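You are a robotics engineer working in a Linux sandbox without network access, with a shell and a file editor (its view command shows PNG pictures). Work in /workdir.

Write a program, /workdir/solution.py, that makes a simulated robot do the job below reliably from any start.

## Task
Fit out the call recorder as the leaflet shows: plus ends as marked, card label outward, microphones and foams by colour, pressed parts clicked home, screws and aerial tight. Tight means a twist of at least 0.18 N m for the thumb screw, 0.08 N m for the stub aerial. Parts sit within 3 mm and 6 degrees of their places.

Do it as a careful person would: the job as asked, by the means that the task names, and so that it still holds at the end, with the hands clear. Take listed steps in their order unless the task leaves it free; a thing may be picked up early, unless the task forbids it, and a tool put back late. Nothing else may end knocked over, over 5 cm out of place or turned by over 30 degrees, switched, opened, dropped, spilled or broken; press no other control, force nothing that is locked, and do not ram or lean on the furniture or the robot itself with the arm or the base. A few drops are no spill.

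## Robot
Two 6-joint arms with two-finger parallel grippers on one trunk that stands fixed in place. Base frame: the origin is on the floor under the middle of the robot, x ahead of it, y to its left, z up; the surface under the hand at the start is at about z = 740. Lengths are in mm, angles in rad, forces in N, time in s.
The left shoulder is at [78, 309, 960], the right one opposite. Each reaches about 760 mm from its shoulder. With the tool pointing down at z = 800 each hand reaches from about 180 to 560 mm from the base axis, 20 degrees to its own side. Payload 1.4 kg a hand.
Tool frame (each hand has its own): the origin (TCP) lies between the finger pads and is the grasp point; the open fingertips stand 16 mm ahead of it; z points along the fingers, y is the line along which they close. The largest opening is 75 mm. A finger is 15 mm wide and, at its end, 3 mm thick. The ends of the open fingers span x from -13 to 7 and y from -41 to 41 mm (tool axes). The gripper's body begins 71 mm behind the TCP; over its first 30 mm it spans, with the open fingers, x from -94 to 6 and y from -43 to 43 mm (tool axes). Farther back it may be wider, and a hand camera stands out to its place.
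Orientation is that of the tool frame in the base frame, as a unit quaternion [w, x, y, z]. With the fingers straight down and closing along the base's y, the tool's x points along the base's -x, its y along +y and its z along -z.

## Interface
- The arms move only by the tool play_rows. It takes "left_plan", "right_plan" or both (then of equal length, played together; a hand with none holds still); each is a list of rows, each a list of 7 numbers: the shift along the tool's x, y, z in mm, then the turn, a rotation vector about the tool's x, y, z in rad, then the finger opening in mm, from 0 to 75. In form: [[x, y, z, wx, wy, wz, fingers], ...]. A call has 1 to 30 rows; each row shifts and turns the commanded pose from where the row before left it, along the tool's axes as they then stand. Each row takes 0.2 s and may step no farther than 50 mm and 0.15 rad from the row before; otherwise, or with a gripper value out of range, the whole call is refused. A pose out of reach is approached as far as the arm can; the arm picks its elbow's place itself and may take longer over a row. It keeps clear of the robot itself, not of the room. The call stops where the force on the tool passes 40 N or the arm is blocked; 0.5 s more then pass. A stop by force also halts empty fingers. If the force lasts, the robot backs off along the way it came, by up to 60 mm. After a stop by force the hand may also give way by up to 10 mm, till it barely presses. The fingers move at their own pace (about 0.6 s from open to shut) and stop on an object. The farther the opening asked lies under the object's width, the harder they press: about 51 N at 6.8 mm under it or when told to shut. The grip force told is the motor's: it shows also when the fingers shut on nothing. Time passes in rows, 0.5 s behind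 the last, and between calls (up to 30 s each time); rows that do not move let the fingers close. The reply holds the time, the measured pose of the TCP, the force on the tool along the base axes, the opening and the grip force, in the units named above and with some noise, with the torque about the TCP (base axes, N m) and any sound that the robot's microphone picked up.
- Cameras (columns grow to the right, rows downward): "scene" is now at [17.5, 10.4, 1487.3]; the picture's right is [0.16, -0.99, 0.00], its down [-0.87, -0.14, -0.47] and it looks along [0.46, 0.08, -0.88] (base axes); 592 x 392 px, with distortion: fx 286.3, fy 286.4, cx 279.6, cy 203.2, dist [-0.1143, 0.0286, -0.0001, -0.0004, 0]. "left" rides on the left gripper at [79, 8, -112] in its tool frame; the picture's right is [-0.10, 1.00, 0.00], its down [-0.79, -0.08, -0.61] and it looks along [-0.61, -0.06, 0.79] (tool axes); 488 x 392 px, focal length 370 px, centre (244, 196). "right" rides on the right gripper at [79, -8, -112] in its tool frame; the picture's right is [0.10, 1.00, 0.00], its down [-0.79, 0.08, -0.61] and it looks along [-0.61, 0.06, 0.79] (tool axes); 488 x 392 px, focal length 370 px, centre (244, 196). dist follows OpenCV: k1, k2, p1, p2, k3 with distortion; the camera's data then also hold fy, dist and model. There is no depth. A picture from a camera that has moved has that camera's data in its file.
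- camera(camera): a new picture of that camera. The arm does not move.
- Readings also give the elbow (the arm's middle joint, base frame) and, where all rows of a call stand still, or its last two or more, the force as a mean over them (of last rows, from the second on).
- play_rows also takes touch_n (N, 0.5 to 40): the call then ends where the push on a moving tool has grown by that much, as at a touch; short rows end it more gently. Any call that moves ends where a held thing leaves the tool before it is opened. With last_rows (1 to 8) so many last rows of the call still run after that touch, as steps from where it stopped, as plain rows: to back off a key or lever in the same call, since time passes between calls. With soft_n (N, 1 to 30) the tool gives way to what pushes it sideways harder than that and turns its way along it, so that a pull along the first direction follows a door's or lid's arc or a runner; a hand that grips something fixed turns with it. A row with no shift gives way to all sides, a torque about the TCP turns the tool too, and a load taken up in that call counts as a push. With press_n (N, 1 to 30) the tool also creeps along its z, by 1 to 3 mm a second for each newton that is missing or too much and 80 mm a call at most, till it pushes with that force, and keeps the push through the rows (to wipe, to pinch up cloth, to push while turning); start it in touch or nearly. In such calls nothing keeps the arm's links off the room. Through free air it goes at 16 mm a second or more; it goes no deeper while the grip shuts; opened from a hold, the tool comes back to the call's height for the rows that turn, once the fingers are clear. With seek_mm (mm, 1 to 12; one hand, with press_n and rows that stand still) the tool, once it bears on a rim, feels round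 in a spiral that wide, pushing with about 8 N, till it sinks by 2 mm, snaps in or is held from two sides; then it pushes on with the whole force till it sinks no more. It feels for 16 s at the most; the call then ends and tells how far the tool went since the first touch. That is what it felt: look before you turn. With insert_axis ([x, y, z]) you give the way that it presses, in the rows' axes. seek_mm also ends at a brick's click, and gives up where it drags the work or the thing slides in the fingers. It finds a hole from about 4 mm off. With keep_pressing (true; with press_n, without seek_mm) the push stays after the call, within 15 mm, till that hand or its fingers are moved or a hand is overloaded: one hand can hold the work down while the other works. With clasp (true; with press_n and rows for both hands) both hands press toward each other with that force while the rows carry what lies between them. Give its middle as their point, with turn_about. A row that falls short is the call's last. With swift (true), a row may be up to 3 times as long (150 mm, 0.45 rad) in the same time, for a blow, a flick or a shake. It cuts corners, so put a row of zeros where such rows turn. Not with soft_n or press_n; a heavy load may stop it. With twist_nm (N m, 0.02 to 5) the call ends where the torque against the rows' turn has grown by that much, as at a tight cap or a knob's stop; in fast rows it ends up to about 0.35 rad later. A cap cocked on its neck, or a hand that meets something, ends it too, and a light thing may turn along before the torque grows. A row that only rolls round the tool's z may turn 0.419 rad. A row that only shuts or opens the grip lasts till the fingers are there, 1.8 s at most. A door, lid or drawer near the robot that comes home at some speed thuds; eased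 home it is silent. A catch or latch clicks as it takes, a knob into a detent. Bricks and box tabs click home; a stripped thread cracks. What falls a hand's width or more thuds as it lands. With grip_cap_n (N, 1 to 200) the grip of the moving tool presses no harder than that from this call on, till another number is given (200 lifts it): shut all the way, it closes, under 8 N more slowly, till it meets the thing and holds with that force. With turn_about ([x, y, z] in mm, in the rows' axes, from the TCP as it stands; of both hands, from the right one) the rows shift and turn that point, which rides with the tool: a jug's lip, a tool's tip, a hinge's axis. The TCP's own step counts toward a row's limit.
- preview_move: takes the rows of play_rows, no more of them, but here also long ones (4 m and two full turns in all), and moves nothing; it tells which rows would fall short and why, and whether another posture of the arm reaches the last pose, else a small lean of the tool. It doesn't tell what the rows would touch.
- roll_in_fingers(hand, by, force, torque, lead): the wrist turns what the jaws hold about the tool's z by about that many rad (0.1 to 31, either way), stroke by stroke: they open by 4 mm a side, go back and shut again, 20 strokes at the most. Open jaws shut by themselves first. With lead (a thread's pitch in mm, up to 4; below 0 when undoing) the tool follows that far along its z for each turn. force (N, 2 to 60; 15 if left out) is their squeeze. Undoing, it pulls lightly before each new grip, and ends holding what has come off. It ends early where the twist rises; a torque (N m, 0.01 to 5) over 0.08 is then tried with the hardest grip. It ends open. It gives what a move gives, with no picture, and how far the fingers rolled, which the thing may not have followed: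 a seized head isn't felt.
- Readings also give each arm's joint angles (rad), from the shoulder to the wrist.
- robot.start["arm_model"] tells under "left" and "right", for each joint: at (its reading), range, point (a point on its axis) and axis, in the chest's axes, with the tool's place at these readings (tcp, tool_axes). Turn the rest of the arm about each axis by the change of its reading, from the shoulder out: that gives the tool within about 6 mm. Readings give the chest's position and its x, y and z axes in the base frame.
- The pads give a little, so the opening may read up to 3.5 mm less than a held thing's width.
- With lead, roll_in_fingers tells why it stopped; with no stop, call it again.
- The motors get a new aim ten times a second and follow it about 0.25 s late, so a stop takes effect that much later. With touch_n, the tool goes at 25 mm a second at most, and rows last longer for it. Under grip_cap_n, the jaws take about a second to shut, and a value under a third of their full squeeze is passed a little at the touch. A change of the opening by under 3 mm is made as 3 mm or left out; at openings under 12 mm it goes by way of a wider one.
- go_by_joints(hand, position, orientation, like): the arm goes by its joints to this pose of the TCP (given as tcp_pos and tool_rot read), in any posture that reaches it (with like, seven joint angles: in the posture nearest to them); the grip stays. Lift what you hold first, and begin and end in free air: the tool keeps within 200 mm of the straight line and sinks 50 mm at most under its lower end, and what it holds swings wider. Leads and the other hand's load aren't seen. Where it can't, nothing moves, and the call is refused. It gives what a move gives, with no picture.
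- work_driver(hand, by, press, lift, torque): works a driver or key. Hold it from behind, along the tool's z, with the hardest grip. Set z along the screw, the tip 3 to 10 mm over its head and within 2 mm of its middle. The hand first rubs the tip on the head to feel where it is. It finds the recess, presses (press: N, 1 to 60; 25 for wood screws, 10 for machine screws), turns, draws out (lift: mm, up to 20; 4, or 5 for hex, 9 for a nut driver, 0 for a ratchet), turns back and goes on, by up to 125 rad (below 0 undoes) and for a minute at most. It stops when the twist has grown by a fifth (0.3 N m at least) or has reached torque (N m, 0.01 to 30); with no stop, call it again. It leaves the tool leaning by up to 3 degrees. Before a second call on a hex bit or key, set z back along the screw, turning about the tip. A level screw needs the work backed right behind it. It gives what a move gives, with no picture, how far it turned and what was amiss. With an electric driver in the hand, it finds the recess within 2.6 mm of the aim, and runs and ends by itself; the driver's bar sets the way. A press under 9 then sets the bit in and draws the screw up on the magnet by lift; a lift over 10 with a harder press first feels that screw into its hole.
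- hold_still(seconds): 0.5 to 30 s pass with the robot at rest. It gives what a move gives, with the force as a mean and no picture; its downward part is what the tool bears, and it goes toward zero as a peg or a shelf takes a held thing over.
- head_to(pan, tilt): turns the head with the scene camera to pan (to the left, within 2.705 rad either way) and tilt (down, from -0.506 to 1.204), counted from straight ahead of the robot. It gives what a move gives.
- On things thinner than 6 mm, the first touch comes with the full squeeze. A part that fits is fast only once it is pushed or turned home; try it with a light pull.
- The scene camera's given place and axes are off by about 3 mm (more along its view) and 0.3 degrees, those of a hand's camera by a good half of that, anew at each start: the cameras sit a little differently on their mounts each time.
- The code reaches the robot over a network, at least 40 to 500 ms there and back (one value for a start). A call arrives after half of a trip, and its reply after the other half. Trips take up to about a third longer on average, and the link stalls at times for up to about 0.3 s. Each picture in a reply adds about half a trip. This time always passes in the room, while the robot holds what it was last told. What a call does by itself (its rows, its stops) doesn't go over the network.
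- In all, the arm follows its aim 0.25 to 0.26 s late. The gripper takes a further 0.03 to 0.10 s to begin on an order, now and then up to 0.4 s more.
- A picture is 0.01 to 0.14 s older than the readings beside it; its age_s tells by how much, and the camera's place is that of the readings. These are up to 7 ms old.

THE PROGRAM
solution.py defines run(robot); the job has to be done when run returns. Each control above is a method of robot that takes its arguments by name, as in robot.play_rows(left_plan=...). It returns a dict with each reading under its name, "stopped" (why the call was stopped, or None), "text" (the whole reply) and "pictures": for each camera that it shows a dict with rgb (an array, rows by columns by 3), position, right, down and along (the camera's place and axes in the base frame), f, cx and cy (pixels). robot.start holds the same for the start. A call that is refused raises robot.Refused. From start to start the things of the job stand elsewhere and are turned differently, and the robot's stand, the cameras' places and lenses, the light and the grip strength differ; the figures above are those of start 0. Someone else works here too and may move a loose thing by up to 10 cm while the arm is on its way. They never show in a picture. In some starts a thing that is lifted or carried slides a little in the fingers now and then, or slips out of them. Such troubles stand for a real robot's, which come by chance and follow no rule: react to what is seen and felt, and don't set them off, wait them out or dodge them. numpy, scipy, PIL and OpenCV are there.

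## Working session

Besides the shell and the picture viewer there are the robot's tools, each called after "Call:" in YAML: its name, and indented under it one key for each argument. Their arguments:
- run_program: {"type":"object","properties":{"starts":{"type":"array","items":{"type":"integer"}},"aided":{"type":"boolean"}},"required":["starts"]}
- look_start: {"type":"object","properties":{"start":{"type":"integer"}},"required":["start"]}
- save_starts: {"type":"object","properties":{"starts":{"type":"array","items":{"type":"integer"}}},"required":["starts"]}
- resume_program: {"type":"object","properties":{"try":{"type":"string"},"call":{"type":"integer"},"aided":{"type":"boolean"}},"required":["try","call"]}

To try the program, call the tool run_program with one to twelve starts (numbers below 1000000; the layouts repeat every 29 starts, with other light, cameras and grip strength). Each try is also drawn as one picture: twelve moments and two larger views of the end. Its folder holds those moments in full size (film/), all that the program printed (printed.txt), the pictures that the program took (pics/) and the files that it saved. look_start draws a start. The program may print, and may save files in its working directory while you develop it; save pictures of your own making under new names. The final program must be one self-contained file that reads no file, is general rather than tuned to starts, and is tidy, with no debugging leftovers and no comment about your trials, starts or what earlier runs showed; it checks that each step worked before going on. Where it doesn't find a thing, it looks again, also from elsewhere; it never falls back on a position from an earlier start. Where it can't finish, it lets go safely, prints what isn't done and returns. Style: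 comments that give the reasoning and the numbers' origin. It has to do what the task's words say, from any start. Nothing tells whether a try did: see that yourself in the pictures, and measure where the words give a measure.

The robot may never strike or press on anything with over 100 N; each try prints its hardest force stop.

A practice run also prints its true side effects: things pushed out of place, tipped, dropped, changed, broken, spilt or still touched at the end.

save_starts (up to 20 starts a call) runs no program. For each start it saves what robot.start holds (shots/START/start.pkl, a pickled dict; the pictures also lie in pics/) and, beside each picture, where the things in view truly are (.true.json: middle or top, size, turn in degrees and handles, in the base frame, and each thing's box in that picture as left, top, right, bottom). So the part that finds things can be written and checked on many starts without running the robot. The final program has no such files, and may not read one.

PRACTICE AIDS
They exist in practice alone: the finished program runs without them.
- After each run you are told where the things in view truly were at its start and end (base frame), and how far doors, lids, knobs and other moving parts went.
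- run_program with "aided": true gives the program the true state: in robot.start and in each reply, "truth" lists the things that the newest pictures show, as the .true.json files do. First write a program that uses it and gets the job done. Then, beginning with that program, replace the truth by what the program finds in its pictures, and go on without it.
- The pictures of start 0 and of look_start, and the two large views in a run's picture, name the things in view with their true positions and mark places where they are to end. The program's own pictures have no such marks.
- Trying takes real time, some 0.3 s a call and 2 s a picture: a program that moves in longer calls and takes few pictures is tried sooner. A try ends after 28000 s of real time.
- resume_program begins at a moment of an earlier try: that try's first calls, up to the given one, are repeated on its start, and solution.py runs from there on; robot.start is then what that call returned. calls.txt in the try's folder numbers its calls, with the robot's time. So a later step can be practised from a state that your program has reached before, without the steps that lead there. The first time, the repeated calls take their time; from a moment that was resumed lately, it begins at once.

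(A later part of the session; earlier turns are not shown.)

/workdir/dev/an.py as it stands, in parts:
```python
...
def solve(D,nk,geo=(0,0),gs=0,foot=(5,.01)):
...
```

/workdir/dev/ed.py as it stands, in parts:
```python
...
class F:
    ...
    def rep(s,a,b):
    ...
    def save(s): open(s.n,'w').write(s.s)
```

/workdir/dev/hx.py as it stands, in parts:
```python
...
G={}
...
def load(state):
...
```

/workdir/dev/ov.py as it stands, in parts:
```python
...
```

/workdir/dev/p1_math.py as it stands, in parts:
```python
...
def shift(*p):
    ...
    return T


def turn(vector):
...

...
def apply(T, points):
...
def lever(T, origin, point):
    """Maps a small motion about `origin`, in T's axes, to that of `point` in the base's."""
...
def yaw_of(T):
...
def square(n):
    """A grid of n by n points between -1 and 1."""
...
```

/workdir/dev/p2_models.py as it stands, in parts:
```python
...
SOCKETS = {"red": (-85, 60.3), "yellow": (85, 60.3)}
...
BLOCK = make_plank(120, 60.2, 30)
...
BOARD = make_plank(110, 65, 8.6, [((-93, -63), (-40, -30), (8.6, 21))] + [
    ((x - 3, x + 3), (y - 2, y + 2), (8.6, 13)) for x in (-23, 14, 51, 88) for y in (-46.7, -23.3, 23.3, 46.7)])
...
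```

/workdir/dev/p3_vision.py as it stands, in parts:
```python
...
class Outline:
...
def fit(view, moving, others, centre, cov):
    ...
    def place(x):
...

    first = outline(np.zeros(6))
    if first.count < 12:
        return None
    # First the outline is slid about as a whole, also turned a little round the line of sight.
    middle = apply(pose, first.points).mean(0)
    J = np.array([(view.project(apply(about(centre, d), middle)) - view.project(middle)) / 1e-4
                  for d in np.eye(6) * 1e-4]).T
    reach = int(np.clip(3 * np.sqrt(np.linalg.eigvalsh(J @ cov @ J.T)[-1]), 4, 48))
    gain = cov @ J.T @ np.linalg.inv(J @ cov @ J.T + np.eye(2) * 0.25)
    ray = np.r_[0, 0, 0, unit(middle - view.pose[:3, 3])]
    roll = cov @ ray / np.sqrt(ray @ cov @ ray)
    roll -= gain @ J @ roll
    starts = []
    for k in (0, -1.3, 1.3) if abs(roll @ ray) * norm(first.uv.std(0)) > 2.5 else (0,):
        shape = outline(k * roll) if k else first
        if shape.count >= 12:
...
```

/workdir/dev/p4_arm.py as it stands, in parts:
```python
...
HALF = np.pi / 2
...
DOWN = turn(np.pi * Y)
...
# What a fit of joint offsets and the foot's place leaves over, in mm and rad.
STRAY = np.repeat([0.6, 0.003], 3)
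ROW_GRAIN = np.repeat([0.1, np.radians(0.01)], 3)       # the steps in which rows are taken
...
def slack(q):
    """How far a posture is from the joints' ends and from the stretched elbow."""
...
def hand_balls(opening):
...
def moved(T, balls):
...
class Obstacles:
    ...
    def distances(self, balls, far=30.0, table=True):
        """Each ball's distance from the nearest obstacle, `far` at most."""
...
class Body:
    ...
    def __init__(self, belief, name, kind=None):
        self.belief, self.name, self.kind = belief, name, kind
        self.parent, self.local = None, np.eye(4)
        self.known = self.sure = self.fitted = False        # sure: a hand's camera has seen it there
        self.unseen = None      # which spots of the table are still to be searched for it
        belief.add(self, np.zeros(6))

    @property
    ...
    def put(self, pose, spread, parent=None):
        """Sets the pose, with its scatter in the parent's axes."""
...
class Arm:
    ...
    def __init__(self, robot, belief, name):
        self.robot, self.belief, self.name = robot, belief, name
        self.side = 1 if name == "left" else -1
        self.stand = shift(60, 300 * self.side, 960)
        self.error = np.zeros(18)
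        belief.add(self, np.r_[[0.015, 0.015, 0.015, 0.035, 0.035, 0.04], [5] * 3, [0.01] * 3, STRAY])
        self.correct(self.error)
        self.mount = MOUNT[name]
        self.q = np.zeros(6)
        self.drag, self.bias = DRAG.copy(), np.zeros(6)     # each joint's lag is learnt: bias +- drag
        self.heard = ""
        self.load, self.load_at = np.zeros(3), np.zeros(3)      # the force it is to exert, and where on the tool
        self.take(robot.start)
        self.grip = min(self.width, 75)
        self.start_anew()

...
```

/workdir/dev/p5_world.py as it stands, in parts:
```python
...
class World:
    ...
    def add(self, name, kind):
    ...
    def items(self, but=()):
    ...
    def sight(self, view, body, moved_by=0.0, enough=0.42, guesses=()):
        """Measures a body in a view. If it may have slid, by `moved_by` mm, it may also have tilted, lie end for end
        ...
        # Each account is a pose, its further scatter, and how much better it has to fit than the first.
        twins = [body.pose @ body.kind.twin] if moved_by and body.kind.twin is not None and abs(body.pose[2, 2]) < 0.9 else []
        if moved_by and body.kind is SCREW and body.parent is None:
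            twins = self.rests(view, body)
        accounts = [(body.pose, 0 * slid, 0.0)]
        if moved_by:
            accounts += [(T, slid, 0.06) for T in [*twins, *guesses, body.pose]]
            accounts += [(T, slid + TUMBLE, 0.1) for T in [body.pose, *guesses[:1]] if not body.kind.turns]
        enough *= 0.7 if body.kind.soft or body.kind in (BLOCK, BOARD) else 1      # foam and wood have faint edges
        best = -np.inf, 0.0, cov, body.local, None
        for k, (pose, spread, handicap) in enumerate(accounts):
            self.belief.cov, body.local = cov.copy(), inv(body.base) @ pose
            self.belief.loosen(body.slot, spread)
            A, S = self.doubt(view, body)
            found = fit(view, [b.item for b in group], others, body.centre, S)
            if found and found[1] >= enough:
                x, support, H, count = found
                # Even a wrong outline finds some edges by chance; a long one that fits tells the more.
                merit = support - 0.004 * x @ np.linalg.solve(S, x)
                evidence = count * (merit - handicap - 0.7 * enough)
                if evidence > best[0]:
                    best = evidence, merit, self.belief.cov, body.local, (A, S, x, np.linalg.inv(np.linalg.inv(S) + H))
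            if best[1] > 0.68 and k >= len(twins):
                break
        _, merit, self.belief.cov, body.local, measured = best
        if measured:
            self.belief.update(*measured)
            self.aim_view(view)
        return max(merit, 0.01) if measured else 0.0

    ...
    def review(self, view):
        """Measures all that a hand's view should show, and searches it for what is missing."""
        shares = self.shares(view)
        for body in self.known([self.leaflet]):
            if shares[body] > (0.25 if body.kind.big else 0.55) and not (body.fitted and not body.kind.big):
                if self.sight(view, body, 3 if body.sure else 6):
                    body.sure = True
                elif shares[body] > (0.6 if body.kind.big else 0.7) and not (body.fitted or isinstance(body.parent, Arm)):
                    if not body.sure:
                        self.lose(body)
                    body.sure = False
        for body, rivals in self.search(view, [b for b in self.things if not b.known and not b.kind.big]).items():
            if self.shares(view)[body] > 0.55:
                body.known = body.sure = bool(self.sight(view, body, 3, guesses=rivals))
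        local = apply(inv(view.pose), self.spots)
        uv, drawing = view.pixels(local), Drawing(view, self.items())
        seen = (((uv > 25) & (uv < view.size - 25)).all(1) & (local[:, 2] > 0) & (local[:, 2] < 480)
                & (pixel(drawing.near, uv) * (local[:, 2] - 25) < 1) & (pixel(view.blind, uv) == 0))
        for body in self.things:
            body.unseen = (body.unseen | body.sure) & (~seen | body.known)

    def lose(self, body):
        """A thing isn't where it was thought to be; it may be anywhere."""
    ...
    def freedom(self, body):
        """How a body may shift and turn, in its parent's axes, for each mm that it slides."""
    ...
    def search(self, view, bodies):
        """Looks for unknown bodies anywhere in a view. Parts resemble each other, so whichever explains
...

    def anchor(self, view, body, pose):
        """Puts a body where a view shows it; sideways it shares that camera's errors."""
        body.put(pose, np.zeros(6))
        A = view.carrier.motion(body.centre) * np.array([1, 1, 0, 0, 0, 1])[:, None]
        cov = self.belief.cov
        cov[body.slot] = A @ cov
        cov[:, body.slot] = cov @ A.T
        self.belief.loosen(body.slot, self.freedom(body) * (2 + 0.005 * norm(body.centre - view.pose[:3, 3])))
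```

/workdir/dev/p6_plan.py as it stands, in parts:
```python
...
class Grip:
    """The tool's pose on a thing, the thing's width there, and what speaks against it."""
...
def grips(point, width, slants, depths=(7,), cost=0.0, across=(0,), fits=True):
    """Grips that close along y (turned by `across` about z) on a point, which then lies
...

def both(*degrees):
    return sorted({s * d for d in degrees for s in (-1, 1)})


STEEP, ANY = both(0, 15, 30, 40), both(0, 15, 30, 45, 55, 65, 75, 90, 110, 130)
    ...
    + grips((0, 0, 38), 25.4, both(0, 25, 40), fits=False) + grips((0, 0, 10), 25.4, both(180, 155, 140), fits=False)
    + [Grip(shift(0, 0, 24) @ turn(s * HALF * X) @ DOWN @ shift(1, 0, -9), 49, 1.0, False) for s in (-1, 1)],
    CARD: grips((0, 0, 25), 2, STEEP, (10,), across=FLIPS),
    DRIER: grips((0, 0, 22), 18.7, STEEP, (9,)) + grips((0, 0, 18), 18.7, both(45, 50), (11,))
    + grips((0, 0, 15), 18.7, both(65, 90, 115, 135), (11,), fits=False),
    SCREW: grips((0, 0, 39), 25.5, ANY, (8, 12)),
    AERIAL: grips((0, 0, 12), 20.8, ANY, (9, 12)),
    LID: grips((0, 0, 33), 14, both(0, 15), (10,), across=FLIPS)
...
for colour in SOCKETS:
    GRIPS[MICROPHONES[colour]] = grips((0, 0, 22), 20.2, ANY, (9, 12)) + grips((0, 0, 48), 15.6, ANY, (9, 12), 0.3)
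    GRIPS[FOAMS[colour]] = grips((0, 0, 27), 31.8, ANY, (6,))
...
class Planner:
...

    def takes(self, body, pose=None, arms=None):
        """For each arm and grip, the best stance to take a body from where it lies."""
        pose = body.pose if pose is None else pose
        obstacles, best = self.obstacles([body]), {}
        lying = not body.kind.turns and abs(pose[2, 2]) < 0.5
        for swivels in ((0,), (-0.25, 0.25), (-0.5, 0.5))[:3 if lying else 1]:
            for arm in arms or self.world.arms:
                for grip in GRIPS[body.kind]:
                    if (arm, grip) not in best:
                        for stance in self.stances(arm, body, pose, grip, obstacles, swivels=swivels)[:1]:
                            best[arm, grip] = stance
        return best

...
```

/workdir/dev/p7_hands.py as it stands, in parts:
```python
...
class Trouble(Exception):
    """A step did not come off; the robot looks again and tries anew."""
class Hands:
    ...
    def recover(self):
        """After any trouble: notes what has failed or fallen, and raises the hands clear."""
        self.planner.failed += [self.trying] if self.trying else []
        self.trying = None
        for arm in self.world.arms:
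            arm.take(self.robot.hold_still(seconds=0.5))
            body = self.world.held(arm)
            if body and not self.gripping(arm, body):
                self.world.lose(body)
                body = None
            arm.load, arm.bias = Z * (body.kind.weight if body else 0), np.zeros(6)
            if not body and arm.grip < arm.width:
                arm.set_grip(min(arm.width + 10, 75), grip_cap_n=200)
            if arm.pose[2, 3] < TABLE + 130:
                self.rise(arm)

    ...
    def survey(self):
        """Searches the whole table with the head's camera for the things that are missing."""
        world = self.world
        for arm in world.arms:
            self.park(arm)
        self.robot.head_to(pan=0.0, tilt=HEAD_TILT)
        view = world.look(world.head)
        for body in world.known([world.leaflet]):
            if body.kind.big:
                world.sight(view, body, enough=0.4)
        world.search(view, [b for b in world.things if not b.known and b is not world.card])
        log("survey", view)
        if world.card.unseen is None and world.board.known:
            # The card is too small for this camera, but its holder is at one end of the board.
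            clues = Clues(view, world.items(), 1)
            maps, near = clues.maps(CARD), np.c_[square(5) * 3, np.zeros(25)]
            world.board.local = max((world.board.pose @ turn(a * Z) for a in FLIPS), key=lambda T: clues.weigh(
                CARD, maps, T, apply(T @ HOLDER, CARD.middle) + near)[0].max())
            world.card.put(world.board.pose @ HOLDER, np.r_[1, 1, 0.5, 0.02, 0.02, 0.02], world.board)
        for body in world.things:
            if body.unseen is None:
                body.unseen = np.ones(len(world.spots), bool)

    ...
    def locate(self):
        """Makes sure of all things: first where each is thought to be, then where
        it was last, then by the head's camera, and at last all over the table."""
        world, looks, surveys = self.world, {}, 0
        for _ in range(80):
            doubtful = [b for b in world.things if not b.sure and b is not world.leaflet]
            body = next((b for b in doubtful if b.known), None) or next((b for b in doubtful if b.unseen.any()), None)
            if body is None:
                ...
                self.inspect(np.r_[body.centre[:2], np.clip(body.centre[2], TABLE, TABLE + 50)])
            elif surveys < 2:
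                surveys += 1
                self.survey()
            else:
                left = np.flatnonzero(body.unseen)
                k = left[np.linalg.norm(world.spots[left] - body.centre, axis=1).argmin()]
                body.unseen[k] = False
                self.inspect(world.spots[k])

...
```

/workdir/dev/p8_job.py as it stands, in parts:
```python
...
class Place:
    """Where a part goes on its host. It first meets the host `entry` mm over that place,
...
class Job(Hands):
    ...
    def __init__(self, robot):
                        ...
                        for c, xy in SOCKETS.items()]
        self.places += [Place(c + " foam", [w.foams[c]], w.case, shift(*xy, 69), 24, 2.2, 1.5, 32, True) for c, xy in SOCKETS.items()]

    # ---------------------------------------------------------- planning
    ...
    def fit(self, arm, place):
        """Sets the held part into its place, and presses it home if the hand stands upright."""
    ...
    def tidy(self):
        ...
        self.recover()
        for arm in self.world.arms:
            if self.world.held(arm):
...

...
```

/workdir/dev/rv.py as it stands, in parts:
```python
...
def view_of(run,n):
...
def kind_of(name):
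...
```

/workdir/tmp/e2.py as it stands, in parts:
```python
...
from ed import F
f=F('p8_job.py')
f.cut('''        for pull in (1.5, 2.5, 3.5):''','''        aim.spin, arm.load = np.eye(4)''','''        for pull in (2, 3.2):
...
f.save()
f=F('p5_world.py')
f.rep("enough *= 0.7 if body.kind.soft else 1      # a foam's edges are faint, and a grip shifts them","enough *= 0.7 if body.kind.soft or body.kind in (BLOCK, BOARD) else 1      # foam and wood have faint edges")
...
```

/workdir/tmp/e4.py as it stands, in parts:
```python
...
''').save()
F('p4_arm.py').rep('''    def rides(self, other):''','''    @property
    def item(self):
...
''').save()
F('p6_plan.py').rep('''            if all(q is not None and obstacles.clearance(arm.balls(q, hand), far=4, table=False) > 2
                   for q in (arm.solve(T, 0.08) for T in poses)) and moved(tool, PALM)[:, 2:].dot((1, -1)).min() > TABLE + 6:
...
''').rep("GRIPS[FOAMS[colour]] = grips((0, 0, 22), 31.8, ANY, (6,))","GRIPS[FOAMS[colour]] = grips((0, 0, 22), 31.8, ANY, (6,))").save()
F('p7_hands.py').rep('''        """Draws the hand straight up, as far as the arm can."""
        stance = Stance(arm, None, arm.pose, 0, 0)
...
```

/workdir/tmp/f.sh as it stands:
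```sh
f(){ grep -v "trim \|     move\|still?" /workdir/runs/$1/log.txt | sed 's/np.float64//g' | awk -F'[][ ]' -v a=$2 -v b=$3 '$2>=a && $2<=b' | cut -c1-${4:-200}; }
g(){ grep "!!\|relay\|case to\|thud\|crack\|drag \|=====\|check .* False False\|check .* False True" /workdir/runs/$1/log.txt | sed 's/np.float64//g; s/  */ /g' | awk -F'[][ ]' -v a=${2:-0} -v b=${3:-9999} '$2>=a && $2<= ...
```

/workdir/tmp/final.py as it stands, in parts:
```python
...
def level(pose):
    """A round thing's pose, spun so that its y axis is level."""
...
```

View /workdir/tmp/a.png

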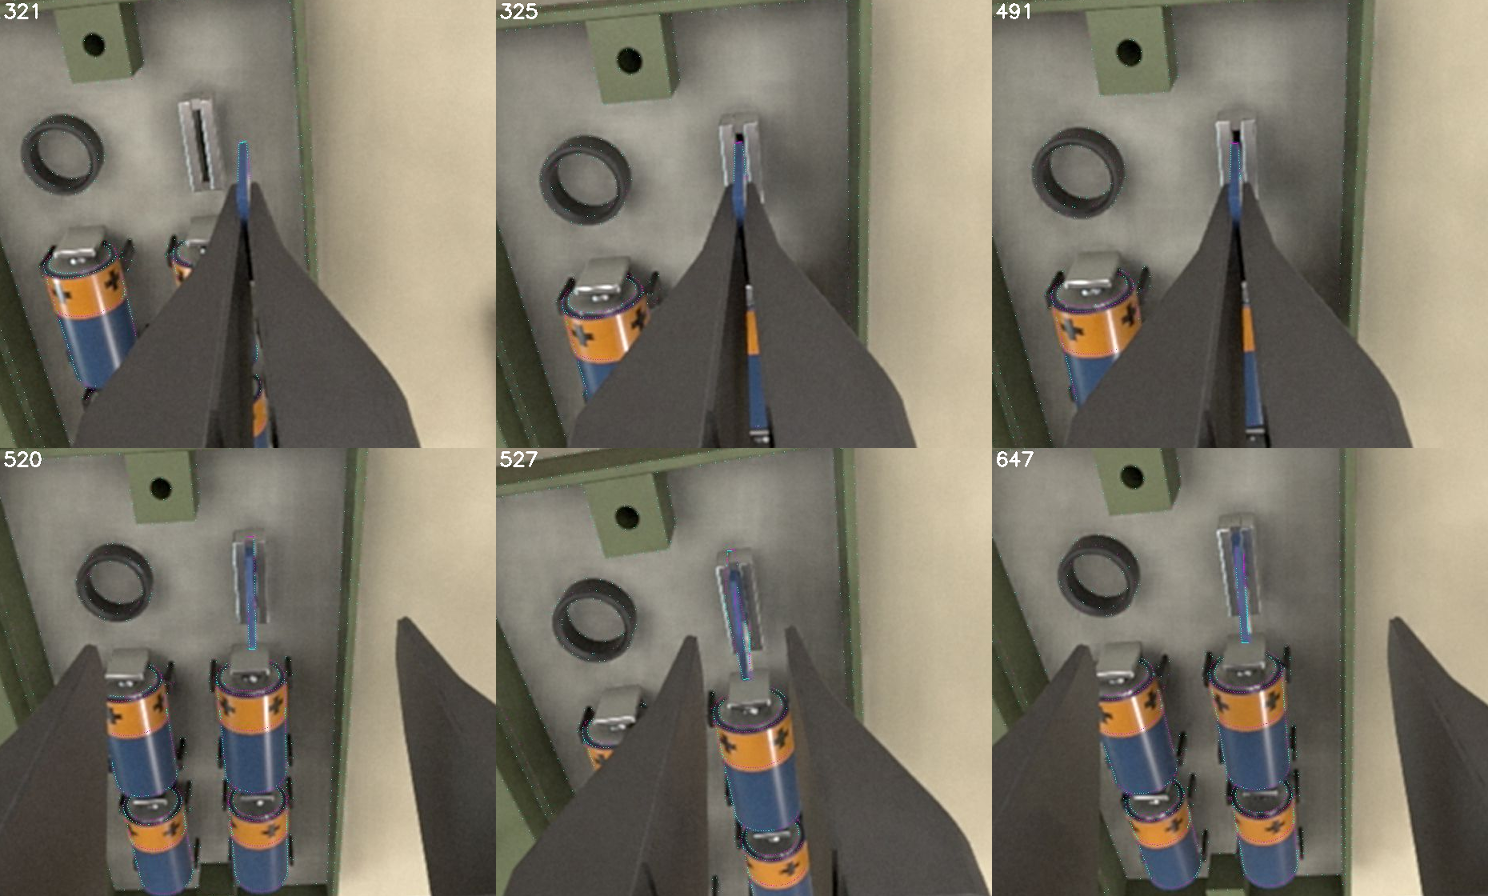

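```bash
cd /workdir && for d in runs/028_* runs/029_*; do awk '/===== card/{f=1} /advance drier/{f=0} f && /touch|hop|drawn|upright|glided|check card|!!|snap/' $d/log.txt | sed 's/np.float64//g; s/  */ /g; s/\[ /[/g; s/ \]/]/g' | awk -v d=$d '{l=$0; sub(/^\[[0-9]* [0-9]*\] /,"",l); if (l ~ /^hop/) {sub(/.*-> /,"",l); sub(/\].*/,"]",l); l="hop" l} else if (l ~ /^check/) {sub(/.*\] \[/,"[",l); l=$0; sub(/.*check card /,"",l); l=substr(l,1,80)} else {sub(/\].*/,"]",l)}; s=s " " l} END{print substr(d,6), substr(s,1,330)}'; done
```

```text
028_start60  touch [0.79 2.36 8.39] hop[1.51 -1.05 8.15] drawn [6.27 -0.96 9.23] drawn [7.56 -0.79 9.08] drawn [8. -0.35 9.32] upright [3.28 -0.66 9.25] glided [-2.58 -0. 9.24] !! Trying again: the card did not go down into its place touch [-0.46 4.13 10.3] hop[-0.11 -0.82 8.39] drawn [4.67 -0.59 7.66] drawn [5.4 -0.34 7.73] drawn [5.58 -0.
028_start66  touch [0.32 3.91 9.67] hop[1.71 0.31 8.44] drawn [2.81 0.85 6.96] drawn [3.72 1.31 7.] drawn [4.38 1.79 6.91] upright [-0.46 1.26 7.72] glided [-0.31 -1.52 7.37] >> heard: snap True True 1 True [0.79 -0.68 0.03] [372.0, 42.0, 762.0] yaw 91.0 tilt 1 [327.0, 
028_start68  touch [-0.73 3.21 9.26] hop[-0.3 -0.17 10.73] hop[0.23 -1.12 11.41] hop[0.18 1.89 11.42] hop[0.03 0.32 11.18] hop[-0.42 -1.05 10.08] hop[-0.44 1.05 11.32] hop[-1.5 -1.55 8.22] drawn [1.86 -0.56 8.04] drawn [4.61 -0.44 6.96] drawn [4.96 -0.72 6.98] upright [0.71 -0.02 5.91] glided [-0.01 -0.57 4.87] >> heard: snap True True 1 Tr
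028_start69  touch [-0.12 3.31 9.95] hop[-0.54 -0.94 8.91] drawn [-3.6 -0.43 7.16] drawn [-4.3 -0.95 7.11] drawn [-5.12 -1.42 7.13] upright [-0.41 -1.07 7.33] glided [-0.42 0.02 7.36] >> heard: snap True True 1 True [0.63 -0.49 0.02] [266.0, -83.0, 762.0] yaw -119.0 tilt 1 [339.
029_start69  touch [0.87 3.27 11.09] hop[2.1 -0.79 7.29] drawn [0.28 0.27 6.72] drawn [-1.54 0.41 6.61] upright [2.05 0.24 10.07] glided [-2.5 0.56 9.55] !! Trying again: the card did not go down into its place touch [0.52 2.98 10.64] hop[1.95 -0.93 7.17] drawn [-0. 0.18 6.56] drawn [-1.36 0.55 6.51] upright [2.18 0.36 9.92] glided [-2.62 0
029_start71  touch [-0.57 4.34 9.19] hop[-0.99 0.58 8.] drawn [-3.54 0.12 7.08] drawn [-4.22 -0.3 6.81] upright [-0.12 -0.41 7.73] glided [0.6 -0.91 8.08] False False 0 True [0.58 5.08 0.01] [414.0, -143.0, 767.0] yaw -15.0 tilt 1 [362 >> heard: snap True True 1 True [0.92 0.44 0.01] [414.0, -143.0, 762.0] yaw -15.0 tilt 1 [362.0
029_start76 
029_start77  touch [-0.78 3.16 9.43] hop[-1.5 -0.62 8.33] drawn [5.11 -0.52 7.51] drawn [5.96 -0.86 7.58] upright [2.02 -0.41 6.06] glided [-0.46 -1.72 4.73] >> heard: snap True True 1 True [2.24 -2.14 0.02] [257.0, -111.0, 762.0] yaw -88.0 tilt 0 [302.
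029_start79  touch [-0.4 3.79 9.57] hop[-0.66 0.88 8.23] drawn [-4.94 -0.25 7.72] drawn [-6.07 -0.58 7.34] upright [-1.68 -0.48 7.32] glided [-0.6 -1.2 7.8] >> heard: snap True True 1 True [0.77 0.1 0.02] [413.0, -82.0, 762.0] yaw -2.0 tilt 1 [349.0, -
029_start80 
029_start82  touch [-0.05 3.78 9.46] hop[0.11 -1.55 8.09] drawn [4.87 -0.47 7.98] drawn [5.07 -0.28 8.52] upright [1.74 -0.85 8.24] glided [-1.59 -0.5 5.43] >> heard: snap True True 1 True [0.21 -0.46 0.02] [274.0, -147.0, 762.0] yaw -163.0 tilt 1 [350
029_start86  touch [-0.26 3.71 10.02] hop[-0.54 -0.18 9.08] drawn [-5.01 -0.98 6.7] drawn [-5.62 -0.94 6.49] upright [-0.74 -0.27 6.17] glided [0.67 -0.57 5.85] >> heard: snap True True 1 True [0.66 -0.35 0.02] [263.0, -64.0, 762.0] yaw -91.0 tilt 0 [310.0
```

```bash
cd /workdir && . tmp/f.sh; f 029_start69 763 1020 150 | grep "stroke\|check\|!!\|hop\|advance" | sed 's/  */ /g' | cut -c1-120 | awk 'NR<8 || NR%2==0' | head -30; f 029_start69 1470 1540 150 | grep "look\|!!\|shut\|lifted\|>>"
```

```text
[763 1362] check lid True False 1 True [0.95 0.15 0. ] [353.0, -20.0, 783.0] yaw 166.0 tilt 0 [348.0, -40.0, 764.0] yaw 
[763 1362] advance thumb screw
[778 1392] advance thumb screw
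[790 1412] hop [0.06 0.31] -> [ 0.95 0.54 17.42] [-1.3, -0.1, 1.9] [1.24 1.39]
[797 1423] check screw 1 False False 0 True [0.97 6.23 0.01] [452.0, -47.0, 791.0] yaw -119.0 tilt 0 [348.0, -41.0, 764.
[797 1423] advance thumb screw
[808 1442] strokes of 1.31 right 45.5 [452.0, -47.0, 791.0] yaw -119.0 tilt 0
[811 1449] stroke 0 0.08 1.1 [ 1.22 -0.88 1.11 -0.01 0. -0.04] [-3.6, -2.5, 2.3] 24.2 
[828 1480] stroke 2 0.08 3.3 [ 0.5 0.39 1.38 -0.01 -0.01 -0.04] [-2.7, -1.4, 0.9] 24.6 
[842 1507] stroke 4 0.06 5.5 [ 0.41 0.69 2.87 -0.01 0. -0.04] [-2.6, -2.1, 2.3] 23.8 
[856 1534] stroke 6 0.06 7.8 [-0.15 0.07 1.55 -0.01 0. -0.04] [-3.5, -1.8, 3.6] 24.6 
[870 1561] stroke 8 0.04 10.0 [ 0.49 0.4 -0.83 -0.01 -0. -0.04] [-2.7, -2.1, 2.8] 23.8 
[886 1591] stroke 10 0.07 12.2 [ 1.46 0.3 1.6 -0.01 0.01 -0.01] [-3.4, -1.6, 2.0] 24.6 
[898 1615] stroke 12 0.04 14.4 [ 0.64 0.23 1.17 -0.01 -0. -0.04] [-3.4, -1.6, 3.3] 24.2 
[912 1643] stroke 14 0.07 16.6 [ 0.24 0.32 0.25 -0.01 0. -0.04] [-2.2, -1.2, 3.2] 24.6 
[925 1669] stroke 16 0.03 18.9 [ 0.35 0.38 3.46 -0.01 0. -0.04] [-2.6, -2.6, 1.7] 24.2 
[937 1693] stroke 18 0.06 21.1 [-0.44 0.31 2.29 -0.01 -0. -0.04] [-3.7, -2.3, 3.3] 24.6 
[952 1722] stroke 20 0.0 23.3 [ 0.24 0.16 2.22 -0.01 0. -0.04] [-2.8, -1.5, 1.8] 24.2 
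[965 1748] stroke 22 0.07 25.5 [ 0.08 0.31 2.89 -0.01 -0. -0.02] [-2.2, -1.9, 3.5] 24.6 
[978 1774] stroke 24 0.04 27.8 [ 0.03 -0.08 2.27 -0. 0.01 -0.04] [-4.5, -3.4, 2.6] 24.2 
[990 1799] stroke 26 0.06 30.0 [ 0.15 0.21 2.12 -0.01 -0. -0.04] [-3.4, -2.0, 2.8] 24.6 
[1002 1823] stroke 28 0.05 32.2 [ 0.32 0.23 3.88 -0.01 0. -0.04] [-3.9, -2.5, 1.2] 24.2 
[1014 1847] stroke 30 0.28 34.2 [-4.01 0.67 2.79 -0.01 -0. -0.08] [-3.2, -1.6, 1.7] 24.6 
[1020 1855] advance thumb screw
[1470 2798] shut 30.4 0.0
[1471 2800] lifted [ 0.4  -2.29  2.44  0.01 -0.   -0.  ]
[1473 2802] look right [('red foam', (0.67), (0.97))] ov/1473.jpg
[1477 2813] look right [('case', 0.0, (0.63)), ('red foam', (0.54), (0.96))] ov/1477.jpg
[1477 2813] !! Trying again: the red foam or the case is not where it was
[1485 2830] look right [('case', 0.0, (0.62)), ('red foam', (0.55), (0.97))] ov/1485.jpg
[1485 2830] !! Trying again: the red foam or the case is not where it was
[1495 2856] look right [('case', 0.0, (0.62)), ('red foam', (0.55), (0.97))] ov/1495.jpg
[1495 2856] !! Trying again: the red foam or the case is not where it was
[1503 2871] look right [('red foam', (0.72), (0.97))] ov/1503.jpg
[1512 2885] look right [('red foam', (0.83), (1.0))] ov/1512.jpg
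[1518 2892] look right [('red foam', (0.82), (1.0))] ov/1518.jpg
[1521 2895] look right [('red foam', (0.76), (1.0))] ov/1521.jpg
[1530 2909] shut 30.4 0.8
[1531 2912] lifted [-0.53  3.55  6.19 -0.02 -0.   -0.  ]
[1533 2914] look right [('red foam', (0.68), (0.97))] ov/1533.jpg
[1536 2919] look right [('case', 0.0, (0.61)), ('red foam', (0.49), (0.98))] ov/1536.jpg
[1536 2919] !! Trying again: the red foam or the case is not where it was
```

```bash
cd /workdir && cat dev/rv.py; python dev/ov.py 029_start69 1477,1536 2 0.8 0,0,976,620; cp tmp/a.png tmp/b.png;  python dev/ov.py 029_start77 1381,1389 2 0.8 0,0,976,620; python -c "
import cv2,numpy as np
cv2.imwrite('/workdir/tmp/a.png',np.vstack([cv2.imread('/workdir/tmp/b.png'),cv2.imread('/workdir/tmp/a.png')]))"
```

```text
"""dev: rebuild saved views"""
from hx import *
import glob
from sheet import sheet
def view_of(run,n):
    d=glob.glob('/workdir/runs/'+run+'*')[0]
    have=[int(os.path.basename(p)[:4]) for p in glob.glob(d+'/ov/*.pkl')];n=min(have,key=lambda k:abs(k-n))
    P=pickle.load(open(f'{d}/ov/{n:04d}.pkl','rb'))
    v=View(cv2.imdecode(P['raw'],1).astype(np.float32),P['f'],P['centre'],P['pose']);v.develop(P['gain'])
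    if P['cam']!='head':
        k=int(P['cam']=='right');v.robot=[(m,inv(P['mounts'][k])@T) for m,T in hand_meshes(1-2*k,P['widths'][k])];P['tool']=P['pose']@inv(P['mounts'][k])
    return v,P
KIND=dict(case=CASE,lid=LID,board=BOARD,block=BLOCK,leaflet=LEAFLET,cell=CELL,aerial=AERIAL,screw=SCREW,card=CARD,drier=DRIER)
def kind_of(name):
    a=name.split();return KIND.get(a[0]) or (FOAMS if a[1]=='foam' else MICROPHONES)[a[0]]
def show(v,items,crop=110,sc=3):
    im=cv2.resize((255*np.clip(v.rgb/230,0,1)**.8).astype(np.uint8),None,fx=sc,fy=sc,interpolation=cv2.INTER_CUBIC)
    o=Outline(v,items,0);o.search(3);ww=o.match(np.zeros(o.count),.8)[1]
    for uv,k in zip(o.uv,ww):
        u,w=np.rint((uv+.5)*sc-.5).astype(int);im[max(w,0):w+2,max(u,0):u+2]=(0,255,255) if k>.5 else (255,0,255)
    c=np.clip(o.uv.mean(0),crop/2,v.size-crop/2)*sc;a=(c-crop*sc/2).astype(int)
    return im[a[1]:a[1]+crop*sc,a[0]:a[0]+crop*sc].copy()
def tryfit(v,P,name,pose,spread,axes=None):
    k=kind_of(name);others=[(kind_of(n).mesh,T) for n,T in P['things'].items() if n!=name];c=apply(pose,k.middle)
    L=np.eye(6)
    if axes is not None: L[:3,:3]=L[3:,3:]=axes[:3,:3]
    r=fit(v,[(k.mesh,pose)],others,c,L@np.diag(np.square(spread))@L.T+np.diag([.2,.2,.2,1e-4,1e-4,1e-4]))
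    if r is None: return None
    T=about(c,r[0])@pose
    return r[1],r[3],T,[(k.mesh,T)]+others,L.T@r[0]
```

View /workdir/tmp/a.png

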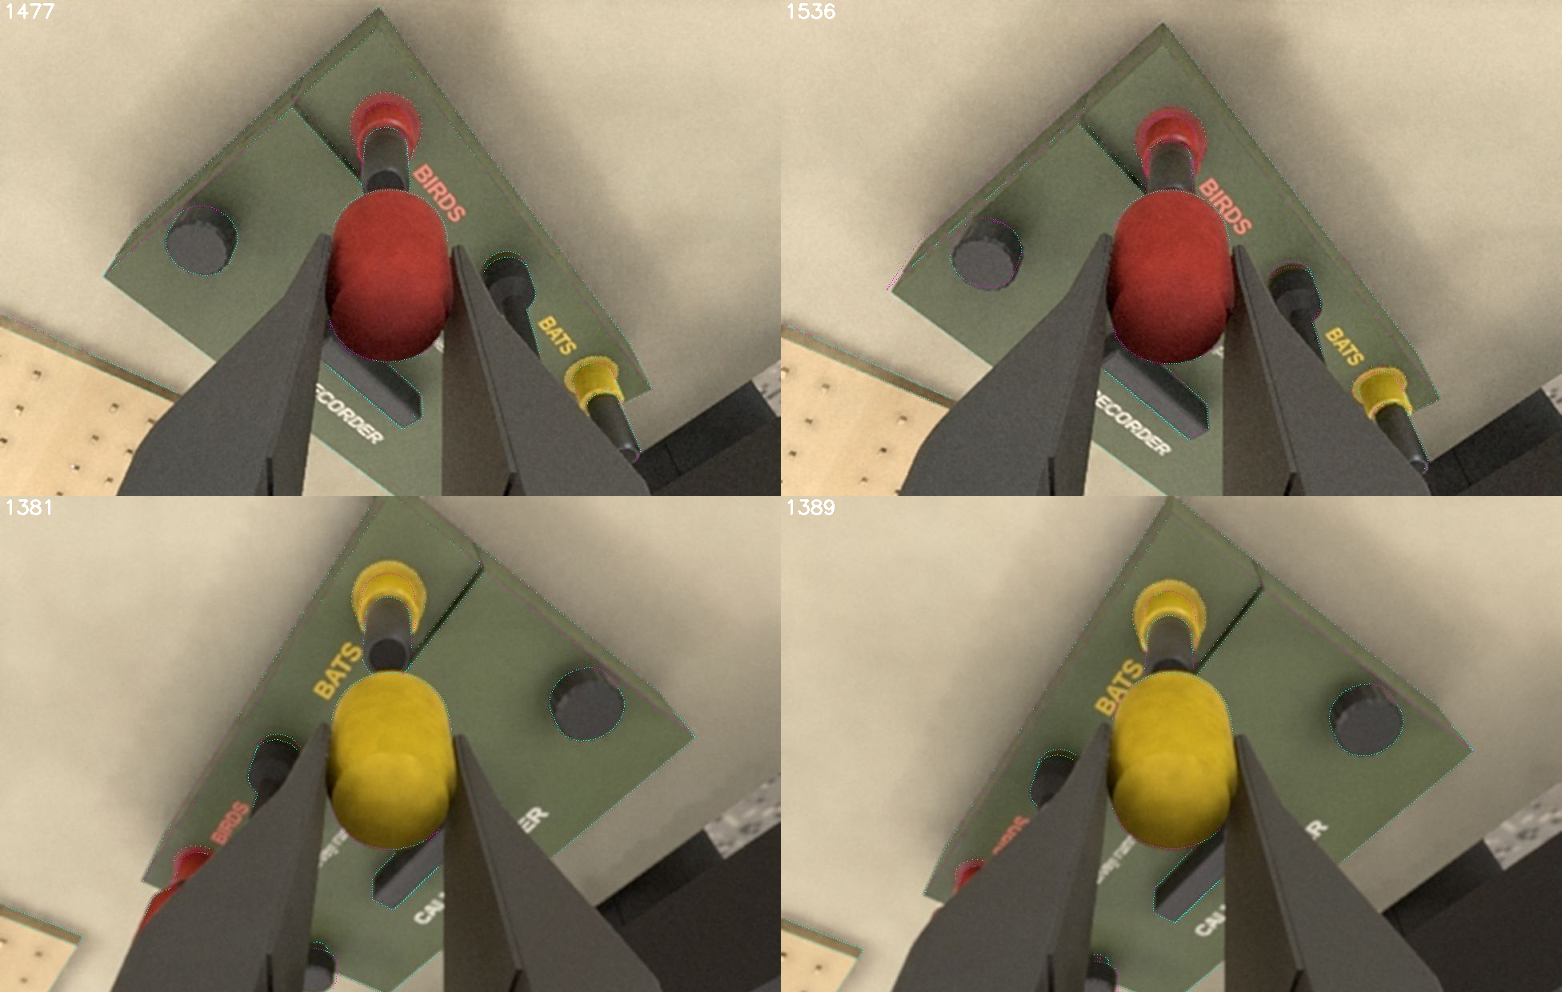

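```bash
cd /workdir && cat dev/ed.py && cat > tmp/t1.py <<'E'
import sys; sys.path.insert(0,'/workdir/dev')
from rv import *
seen=set()
for d in sorted(glob.glob('/workdir/runs/0[12]*'))[::-1]:
    s=d.split('start')[1]
    ps=sorted(glob.glob(d+'/ov/*.pkl'))
    if s in seen or not ps: continue
    P=pickle.load(open(ps[0],'rb'))
    if P['cam']!='head' or 'board' not in P['things'] or 'block' not in P['things']: continue
    seen.add(s)
    v,P=view_of(os.path.basename(d),0)
    others=[(kind_of(n).mesh,T) for n,T in P['things'].items() if n not in('board','block')]
    out=[]
    for at in ('board','block'):
        for kind in (BOARD,BLOCK):
            T=P['things'][at];L=lever(T,T[:3,3],T[:3,3])
            best=0
            for dx in (0,):
                r=fit(v,[(kind.mesh,T)],others,apply(T,kind.middle),L@np.diag(np.square([10,10,.5,.002,.002,.04]))@L.T)
                best=max(best,r[1] if r else 0)
            out.append(best)
    print(s,np.array(out),'margin %.2f'%(out[0]+out[3]-out[1]-out[2]),'SWAPPED' if P['things']['board'][1,3]<P['things']['block'][1,3] else '')
E
python tmp/t1.py
```

```text
"""dev: tiny edit helper"""
class F:
    def __init__(s,name): s.n='/workdir/dev/'+name;s.s=open(s.n).read()
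    def rep(s,a,b):
        assert s.s.count(a)==1,(s.s.count(a),a)
        s.s=s.s.replace(a,b);return s
    def cut(s,a,b,new):
        i=s.s.index(a);j=s.s.index(b,i);s.s=s.s[:i]+new+s.s[j:];return s
    def save(s): open(s.n,'w').write(s.s)
86 [0.69 0.54 0.42 0.75] margin 0.47 
82 [0.76 0.42 0.37 0.62] margin 0.60 
80 [0.75 0.47 0.38 0.61] margin 0.52 
79 [0.73 0.48 0.43 0.69] margin 0.50 
77 [0.71 0.42 0.41 0.63] margin 0.52 
76 [0.41 0.59 0.7  0.46] margin -0.42 SWAPPED
71 [0.74 0.46 0.38 0.68] margin 0.57 
69 [0.77 0.45 0.39 0.7 ] margin 0.62 
68 [0.73 0.42 0.44 0.65] margin 0.52 
66 [0.73 0.44 0.5  0.72] margin 0.51 
60 [0.77 0.4  0.4  0.68] margin 0.65 
64 [0.75 0.43 0.43 0.75] margin 0.65 
78 [0.75 0.44 0.45 0.73] margin 0.59 
70 [0.72 0.54 0.4  0.67] margin 0.46 
63 [0.64 0.42 0.39 0.73] margin 0.56 
59 [0.7  0.39 0.49 0.53] margin 0.34 
45 [0.71 0.45 0.4  0.58] margin 0.44 
38 [0.74 0.47 0.46 0.66] margin 0.47 
34 [0.66 0.41 0.37 0.65] margin 0.52 
30 [0.74 0.43 0.51 0.6 ] margin 0.40 
55 [0.75 0.43 0.4  0.54] margin 0.46 
43 [0.73 0.48 0.39 0.71] margin 0.57 
```

```bash
cd /workdir && cat > tmp/e1.py <<'E'
import sys; sys.path.insert(0,'/workdir/dev')
from ed import F
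F('p3_vision.py').rep("[-1]), 4, 48))","[-1]), 4, 72))").save()
F('p4_arm.py').rep("STRAY = np.repeat([0.6, 0.003], 3)","STRAY = np.repeat([0.9, 0.0045], 3)"
).rep("""        belief.add(self, np.r_[[0.015, 0.015, 0.015, 0.035, 0.035, 0.04], [5] * 3, [0.01] * 3, STRAY])
""","""        # The fingertips are off by 2 to 6 degrees but by some mm only, so the wrist errs most and the foot makes up for it.
        belief.add(self, np.r_[[0.015] * 3, [0.05] * 3, 12, 8, 8, [0.01] * 3, STRAY])
""").save()
F('p4_arm.py').rep("""        self.unseen = None      # which spots of the table are still to be searched for it
""","""        self.unseen = None      # which spots of the table are still to be searched for it
        self.perch = None       # a place where it may turn up, though it can't rest on any top there
""").save()
F('p5_world.py').rep("""        enough *= 0.7 if body.kind.soft or body.kind in (BLOCK, BOARD) else 1      # foam and wood have faint edges
""","""        if moved_by and body is self.case:
            accounts += [(body.pose @ shift(x * X), slid, 0.1) for x in (-25, 25)]       # its clips repeat along it
        if body.kind.soft or body.kind in (BLOCK, BOARD) or (body is self.case and self.lid.parent is body):
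            enough *= 0.7       # foam, wood and green on green have faint edges
""").rep("""            if best[1] > 0.68 and k >= len(twins):""","""            if best[1] > (0.6 if body.kind.big else 0.68) and k >= len(twins):"""
).rep("""bool(self.sight(view, body, 3, guesses=rivals))""","""bool(self.sight(view, body, 3, guesses=rivals + ([body.perch.pose] if body.perch else [])))"""
).rep('''    def anchor(self, view, body, pose):''','''    def tell_planks(self, view):
        """The board and the block look much alike, so each is also tried in the other's place."""
        pair, cov = (self.board, self.block), np.diag(np.square(10 * self.freedom(self.board)))

        def support(body, pose):
            found = fit(view, [(body.kind.mesh, pose)], self.items(pair), apply(pose, body.kind.middle), cov)
            return found[1] if found else 0

        poses = [b.pose for b in pair]
        if sum(map(support, pair, poses[::-1])) > sum(map(support, pair, poses)):
            for body, pose in zip(pair, poses[::-1]):
                self.anchor(view, body, pose)
                self.sight(view, body, 8, enough=0.25)

    def anchor(self, view, body, pose):''').save()
F('p7_hands.py').rep("""        world.search(view, [b for b in world.things if not b.known and b is not world.card])
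""","""        world.search(view, [b for b in world.things if not b.known and b.kind.big])
        if all(b.known and not b.sure for b in (world.board, world.block)):
            world.tell_planks(view)
        world.search(view, [b for b in world.things if not (b.known or b.kind.big or b is world.card)])
""").rep("""                self.world.lose(body)
                raise Trouble(f"the {body.name} did not come along")""","""                body.put(body.pose, (3, 3, 3, 0.1, 0.1, 0))
                body.sure = False
                raise Trouble(f"the {body.name} did not come along")"""
).rep("""            elif surveys < 2:
                surveys += 1
                self.survey()
            else:
""","""            elif surveys < 2:
                surveys += 1
                self.survey()
            elif body.kind.big:
                body.unseen[:] = False      # a hand's camera is too near to find it
            else:
""").save()
F('p6_plan.py').rep('''def both(*degrees):''','''def by_ends(length):
    """Grips from end to end, for a thing that lies along a wall."""
    return [Grip(shift(0, 0, length / 2) @ turn(s * HALF * X) @ DOWN @ shift(1, 0, -depth), length, 1.0 + depth / 12, False)
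            for s in (-1, 1) for depth in (9, 11.5)]


def both(*degrees):''').rep("""    + [Grip(shift(0, 0, 24) @ turn(s * HALF * X) @ DOWN @ shift(1, 0, -9), 49, 1.0, False) for s in (-1, 1)],
""","""    + by_ends(49),
""").rep("both(65, 90, 115, 135), (11,), fits=False),","both(65, 90, 115, 135), (11,), fits=False) + by_ends(30),"
).rep("AERIAL: grips((0, 0, 12), 20.8, ANY, (9, 12)),","AERIAL: grips((0, 0, 12), 20.8, ANY, (9, 12)) + by_ends(68),"
).rep("grips((0, 0, 48), 15.6, ANY, (9, 12), 0.3)","grips((0, 0, 48), 15.6, ANY, (9, 12), 0.3) + by_ends(65)"
).rep('''    def takes(self, body, pose=None, arms=None):
        """For each arm and grip, the best stance to take a body from where it lies."""
        pose = body.pose if pose is None else pose
        obstacles, best = self.obstacles([body]), {}
''','''    def takes(self, body, but=(), strict=True):
        """For each arm and grip, the best stance to take a body from where it lies."""
        pose, obstacles, best = body.pose, self.obstacles([body, *but]), {}
''').rep("for arm in arms or self.world.arms:","for arm in self.world.arms:"
).rep("obstacles, swivels=swivels)[:1]:","obstacles, swivels=swivels, strict=strict)[:1]:").save()
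F('p8_job.py').rep("""        self.places += [Place(c + " foam", [w.foams[c]], w.case, shift(*xy, 69), 24, 2.2, 1.5, 32, True) for c, xy in SOCKETS.items()]
""","""        for colour, foam in w.foams.items():
            foam.perch = Place(colour + " foam", [foam], w.case, shift(*SOCKETS[colour], 69), 24, 2.2, 1.5, 32, True)
            self.places.append(foam.perch)
""").save()
E
python tmp/e1.py && grep -n "takes(" dev/*.py | grep -v "^dev/p[68]" | head; cat > tmp/t1.py <<'E'
import sys; sys.path.insert(0,'/workdir/dev')
from hx import *
import glob
for run,name,lo in (('029_start86','red microphone',960),('029_start86','red microphone',991),('029_start86','red microphone',1013),('029_start77','red microphone',835),('029_start77','red microphone',860),('029_start77','red microphone',880)):
    p=[p for p in sorted(glob.glob(f'/workdir/runs/{run}/state/*.pkl')) if int(p[-8:-4])>=lo][0]
    h=load(p);G['f']=sys.stdout;w=h.world
    b=next(b for b in w.things if b.name==name)
    def s(t): return len(t),min([(round(s.cost,1),s.grip.width) for s in t.values()],default=None)
    print(p[-24:],b.centre,b.pose[:3,2],'takes',s(h.planner.takes(b)),'loose',s(h.planner.takes(b,strict=False)))
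    for names in (['yellow microphone'],['red foam'],['yellow foam']):
        print('  without',names,s(h.planner.takes(b,[o for o in w.things if o.name in names])))
E
python tmp/t1.py
```

```text
dev/dry.py:41:        elif not [x for x in s.planner.takes(part).values() if x.tool[2,2]<-.95 and x.grip.fits]: s.line+='(NOUP)'
9_start86/state/0974.pkl [ 586.13 -101.21  750.44] [-0.02 -1.   -0.05] takes (0, None) loose (0, None)
  without ['yellow microphone'] (0, None)
  without ['red foam'] (0, None)
  without ['yellow foam'] (0, None)
9_start86/state/0991.pkl [ 589.23 -102.25  750.44] [ 0.28 -0.96 -0.06] takes (0, None) loose (1, (np.float64(8.5), 15.6))
  without ['yellow microphone'] (0, None)
  without ['red foam'] (0, None)
  without ['yellow foam'] (0, None)
9_start86/state/1013.pkl [ 587.54 -102.93  750.79] [ 0.45 -0.89 -0.07] takes (0, None) loose (1, (np.float64(9.5), 15.6))
  without ['yellow microphone'] (1, (np.float64(5.6), 15.6))
  without ['red foam'] (0, None)
  without ['yellow foam'] (0, None)
9_start77/state/0843.pkl [ 659.85 -178.06  750.08] [ 0.76  0.65 -0.09] takes (0, None) loose (2, (np.float64(5.7), 15.6))
  without ['yellow microphone'] (0, None)
  without ['red foam'] (0, None)
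  without ['yellow foam'] (1, (np.float64(5.8), 15.6))
9_start77/state/0861.pkl [ 666.88 -201.66  749.34] [ 0.76  0.65 -0.09] takes (1, (np.float64(4.0), 20.2)) loose (3, (np.float64(4.0), 20.2))
  without ['yellow microphone'] (1, (np.float64(4.0), 20.2))
  without ['red foam'] (1, (np.float64(4.0), 20.2))
  without ['yellow foam'] (1, (np.float64(4.0), 20.2))
9_start77/state/0881.pkl [ 659.22 -175.04  750.25] [ 0.06  1.   -0.06] takes (0, None) loose (4, (np.float64(5.5), 20.2))
  without ['yellow microphone'] (0, None)
  without ['red foam'] (0, None)
  without ['yellow foam'] (0, None)
```

```bash
cd /workdir && cat > tmp/t1.py <<'E'
import sys; sys.path.insert(0,'/workdir/dev')
from hx import *
h=load('/workdir/runs/029_start86/state/0974.pkl');G['f']=sys.stdout;w=h.world
b=w.microphones['red'];ob=h.planner.obstacles([b]);print(w.block.centre,yaw_of(w.block.pose),apply(inv(w.block.pose),b.centre),b.pose[:3,3])
for g in GRIPS[b.kind][-4:]:
  for k in range(24):
    tool=level(b.pose)@turn(2*np.pi*k/24*Z)@g.pose
    if tool[2,2]>-.6: continue
    hb=moved(tool,hand_balls(75));d=ob.distances(hb,table=False);d2=hb[:,2]-hb[:,3]-TABLE
    arm=w.arms[1];q=arm.solve(tool,-1);q2=arm.solve(shift(0,0,45)@tool,-1)
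    if q is not None and q2 is not None and slack(q)>0: print(g.cost,tool[:3,2],tool[:3,0],'slack',round(slack(q),2),round(slack(q2),2),'room',d.min().round(1),hand_balls(75)[d.argmin()],'table',d2.min().round(1))
E
python tmp/t1.py
```

```text
[ 506.97 -177.28  755.1 ] 1.5686361481343944 [ 76.24 -78.99  10.34] [586.86 -68.66 752.07]
1.75 [ 0.5   0.03 -0.86] [-0.87  0.04 -0.5 ] slack 0.29 0.28 room -6.8 [  2. -40. -75.   4.] table -1.0
1.75 [ 0.71  0.02 -0.71] [-0.71  0.05 -0.71] slack 0.43 0.43 room -12.3 [ -4.35 -51.35 -60.    10.75] table -1.3
1.9583333333333335 [ 0.5   0.03 -0.86] [-0.87  0.04 -0.5 ] slack 0.3 0.28 room -5.2 [  2. -40. -75.   4.] table 1.2
1.9583333333333335 [ 0.71  0.02 -0.71] [-0.71  0.05 -0.71] slack 0.43 0.43 room -12.4 [ -4.35 -51.35 -60.    10.75] table 0.5
```

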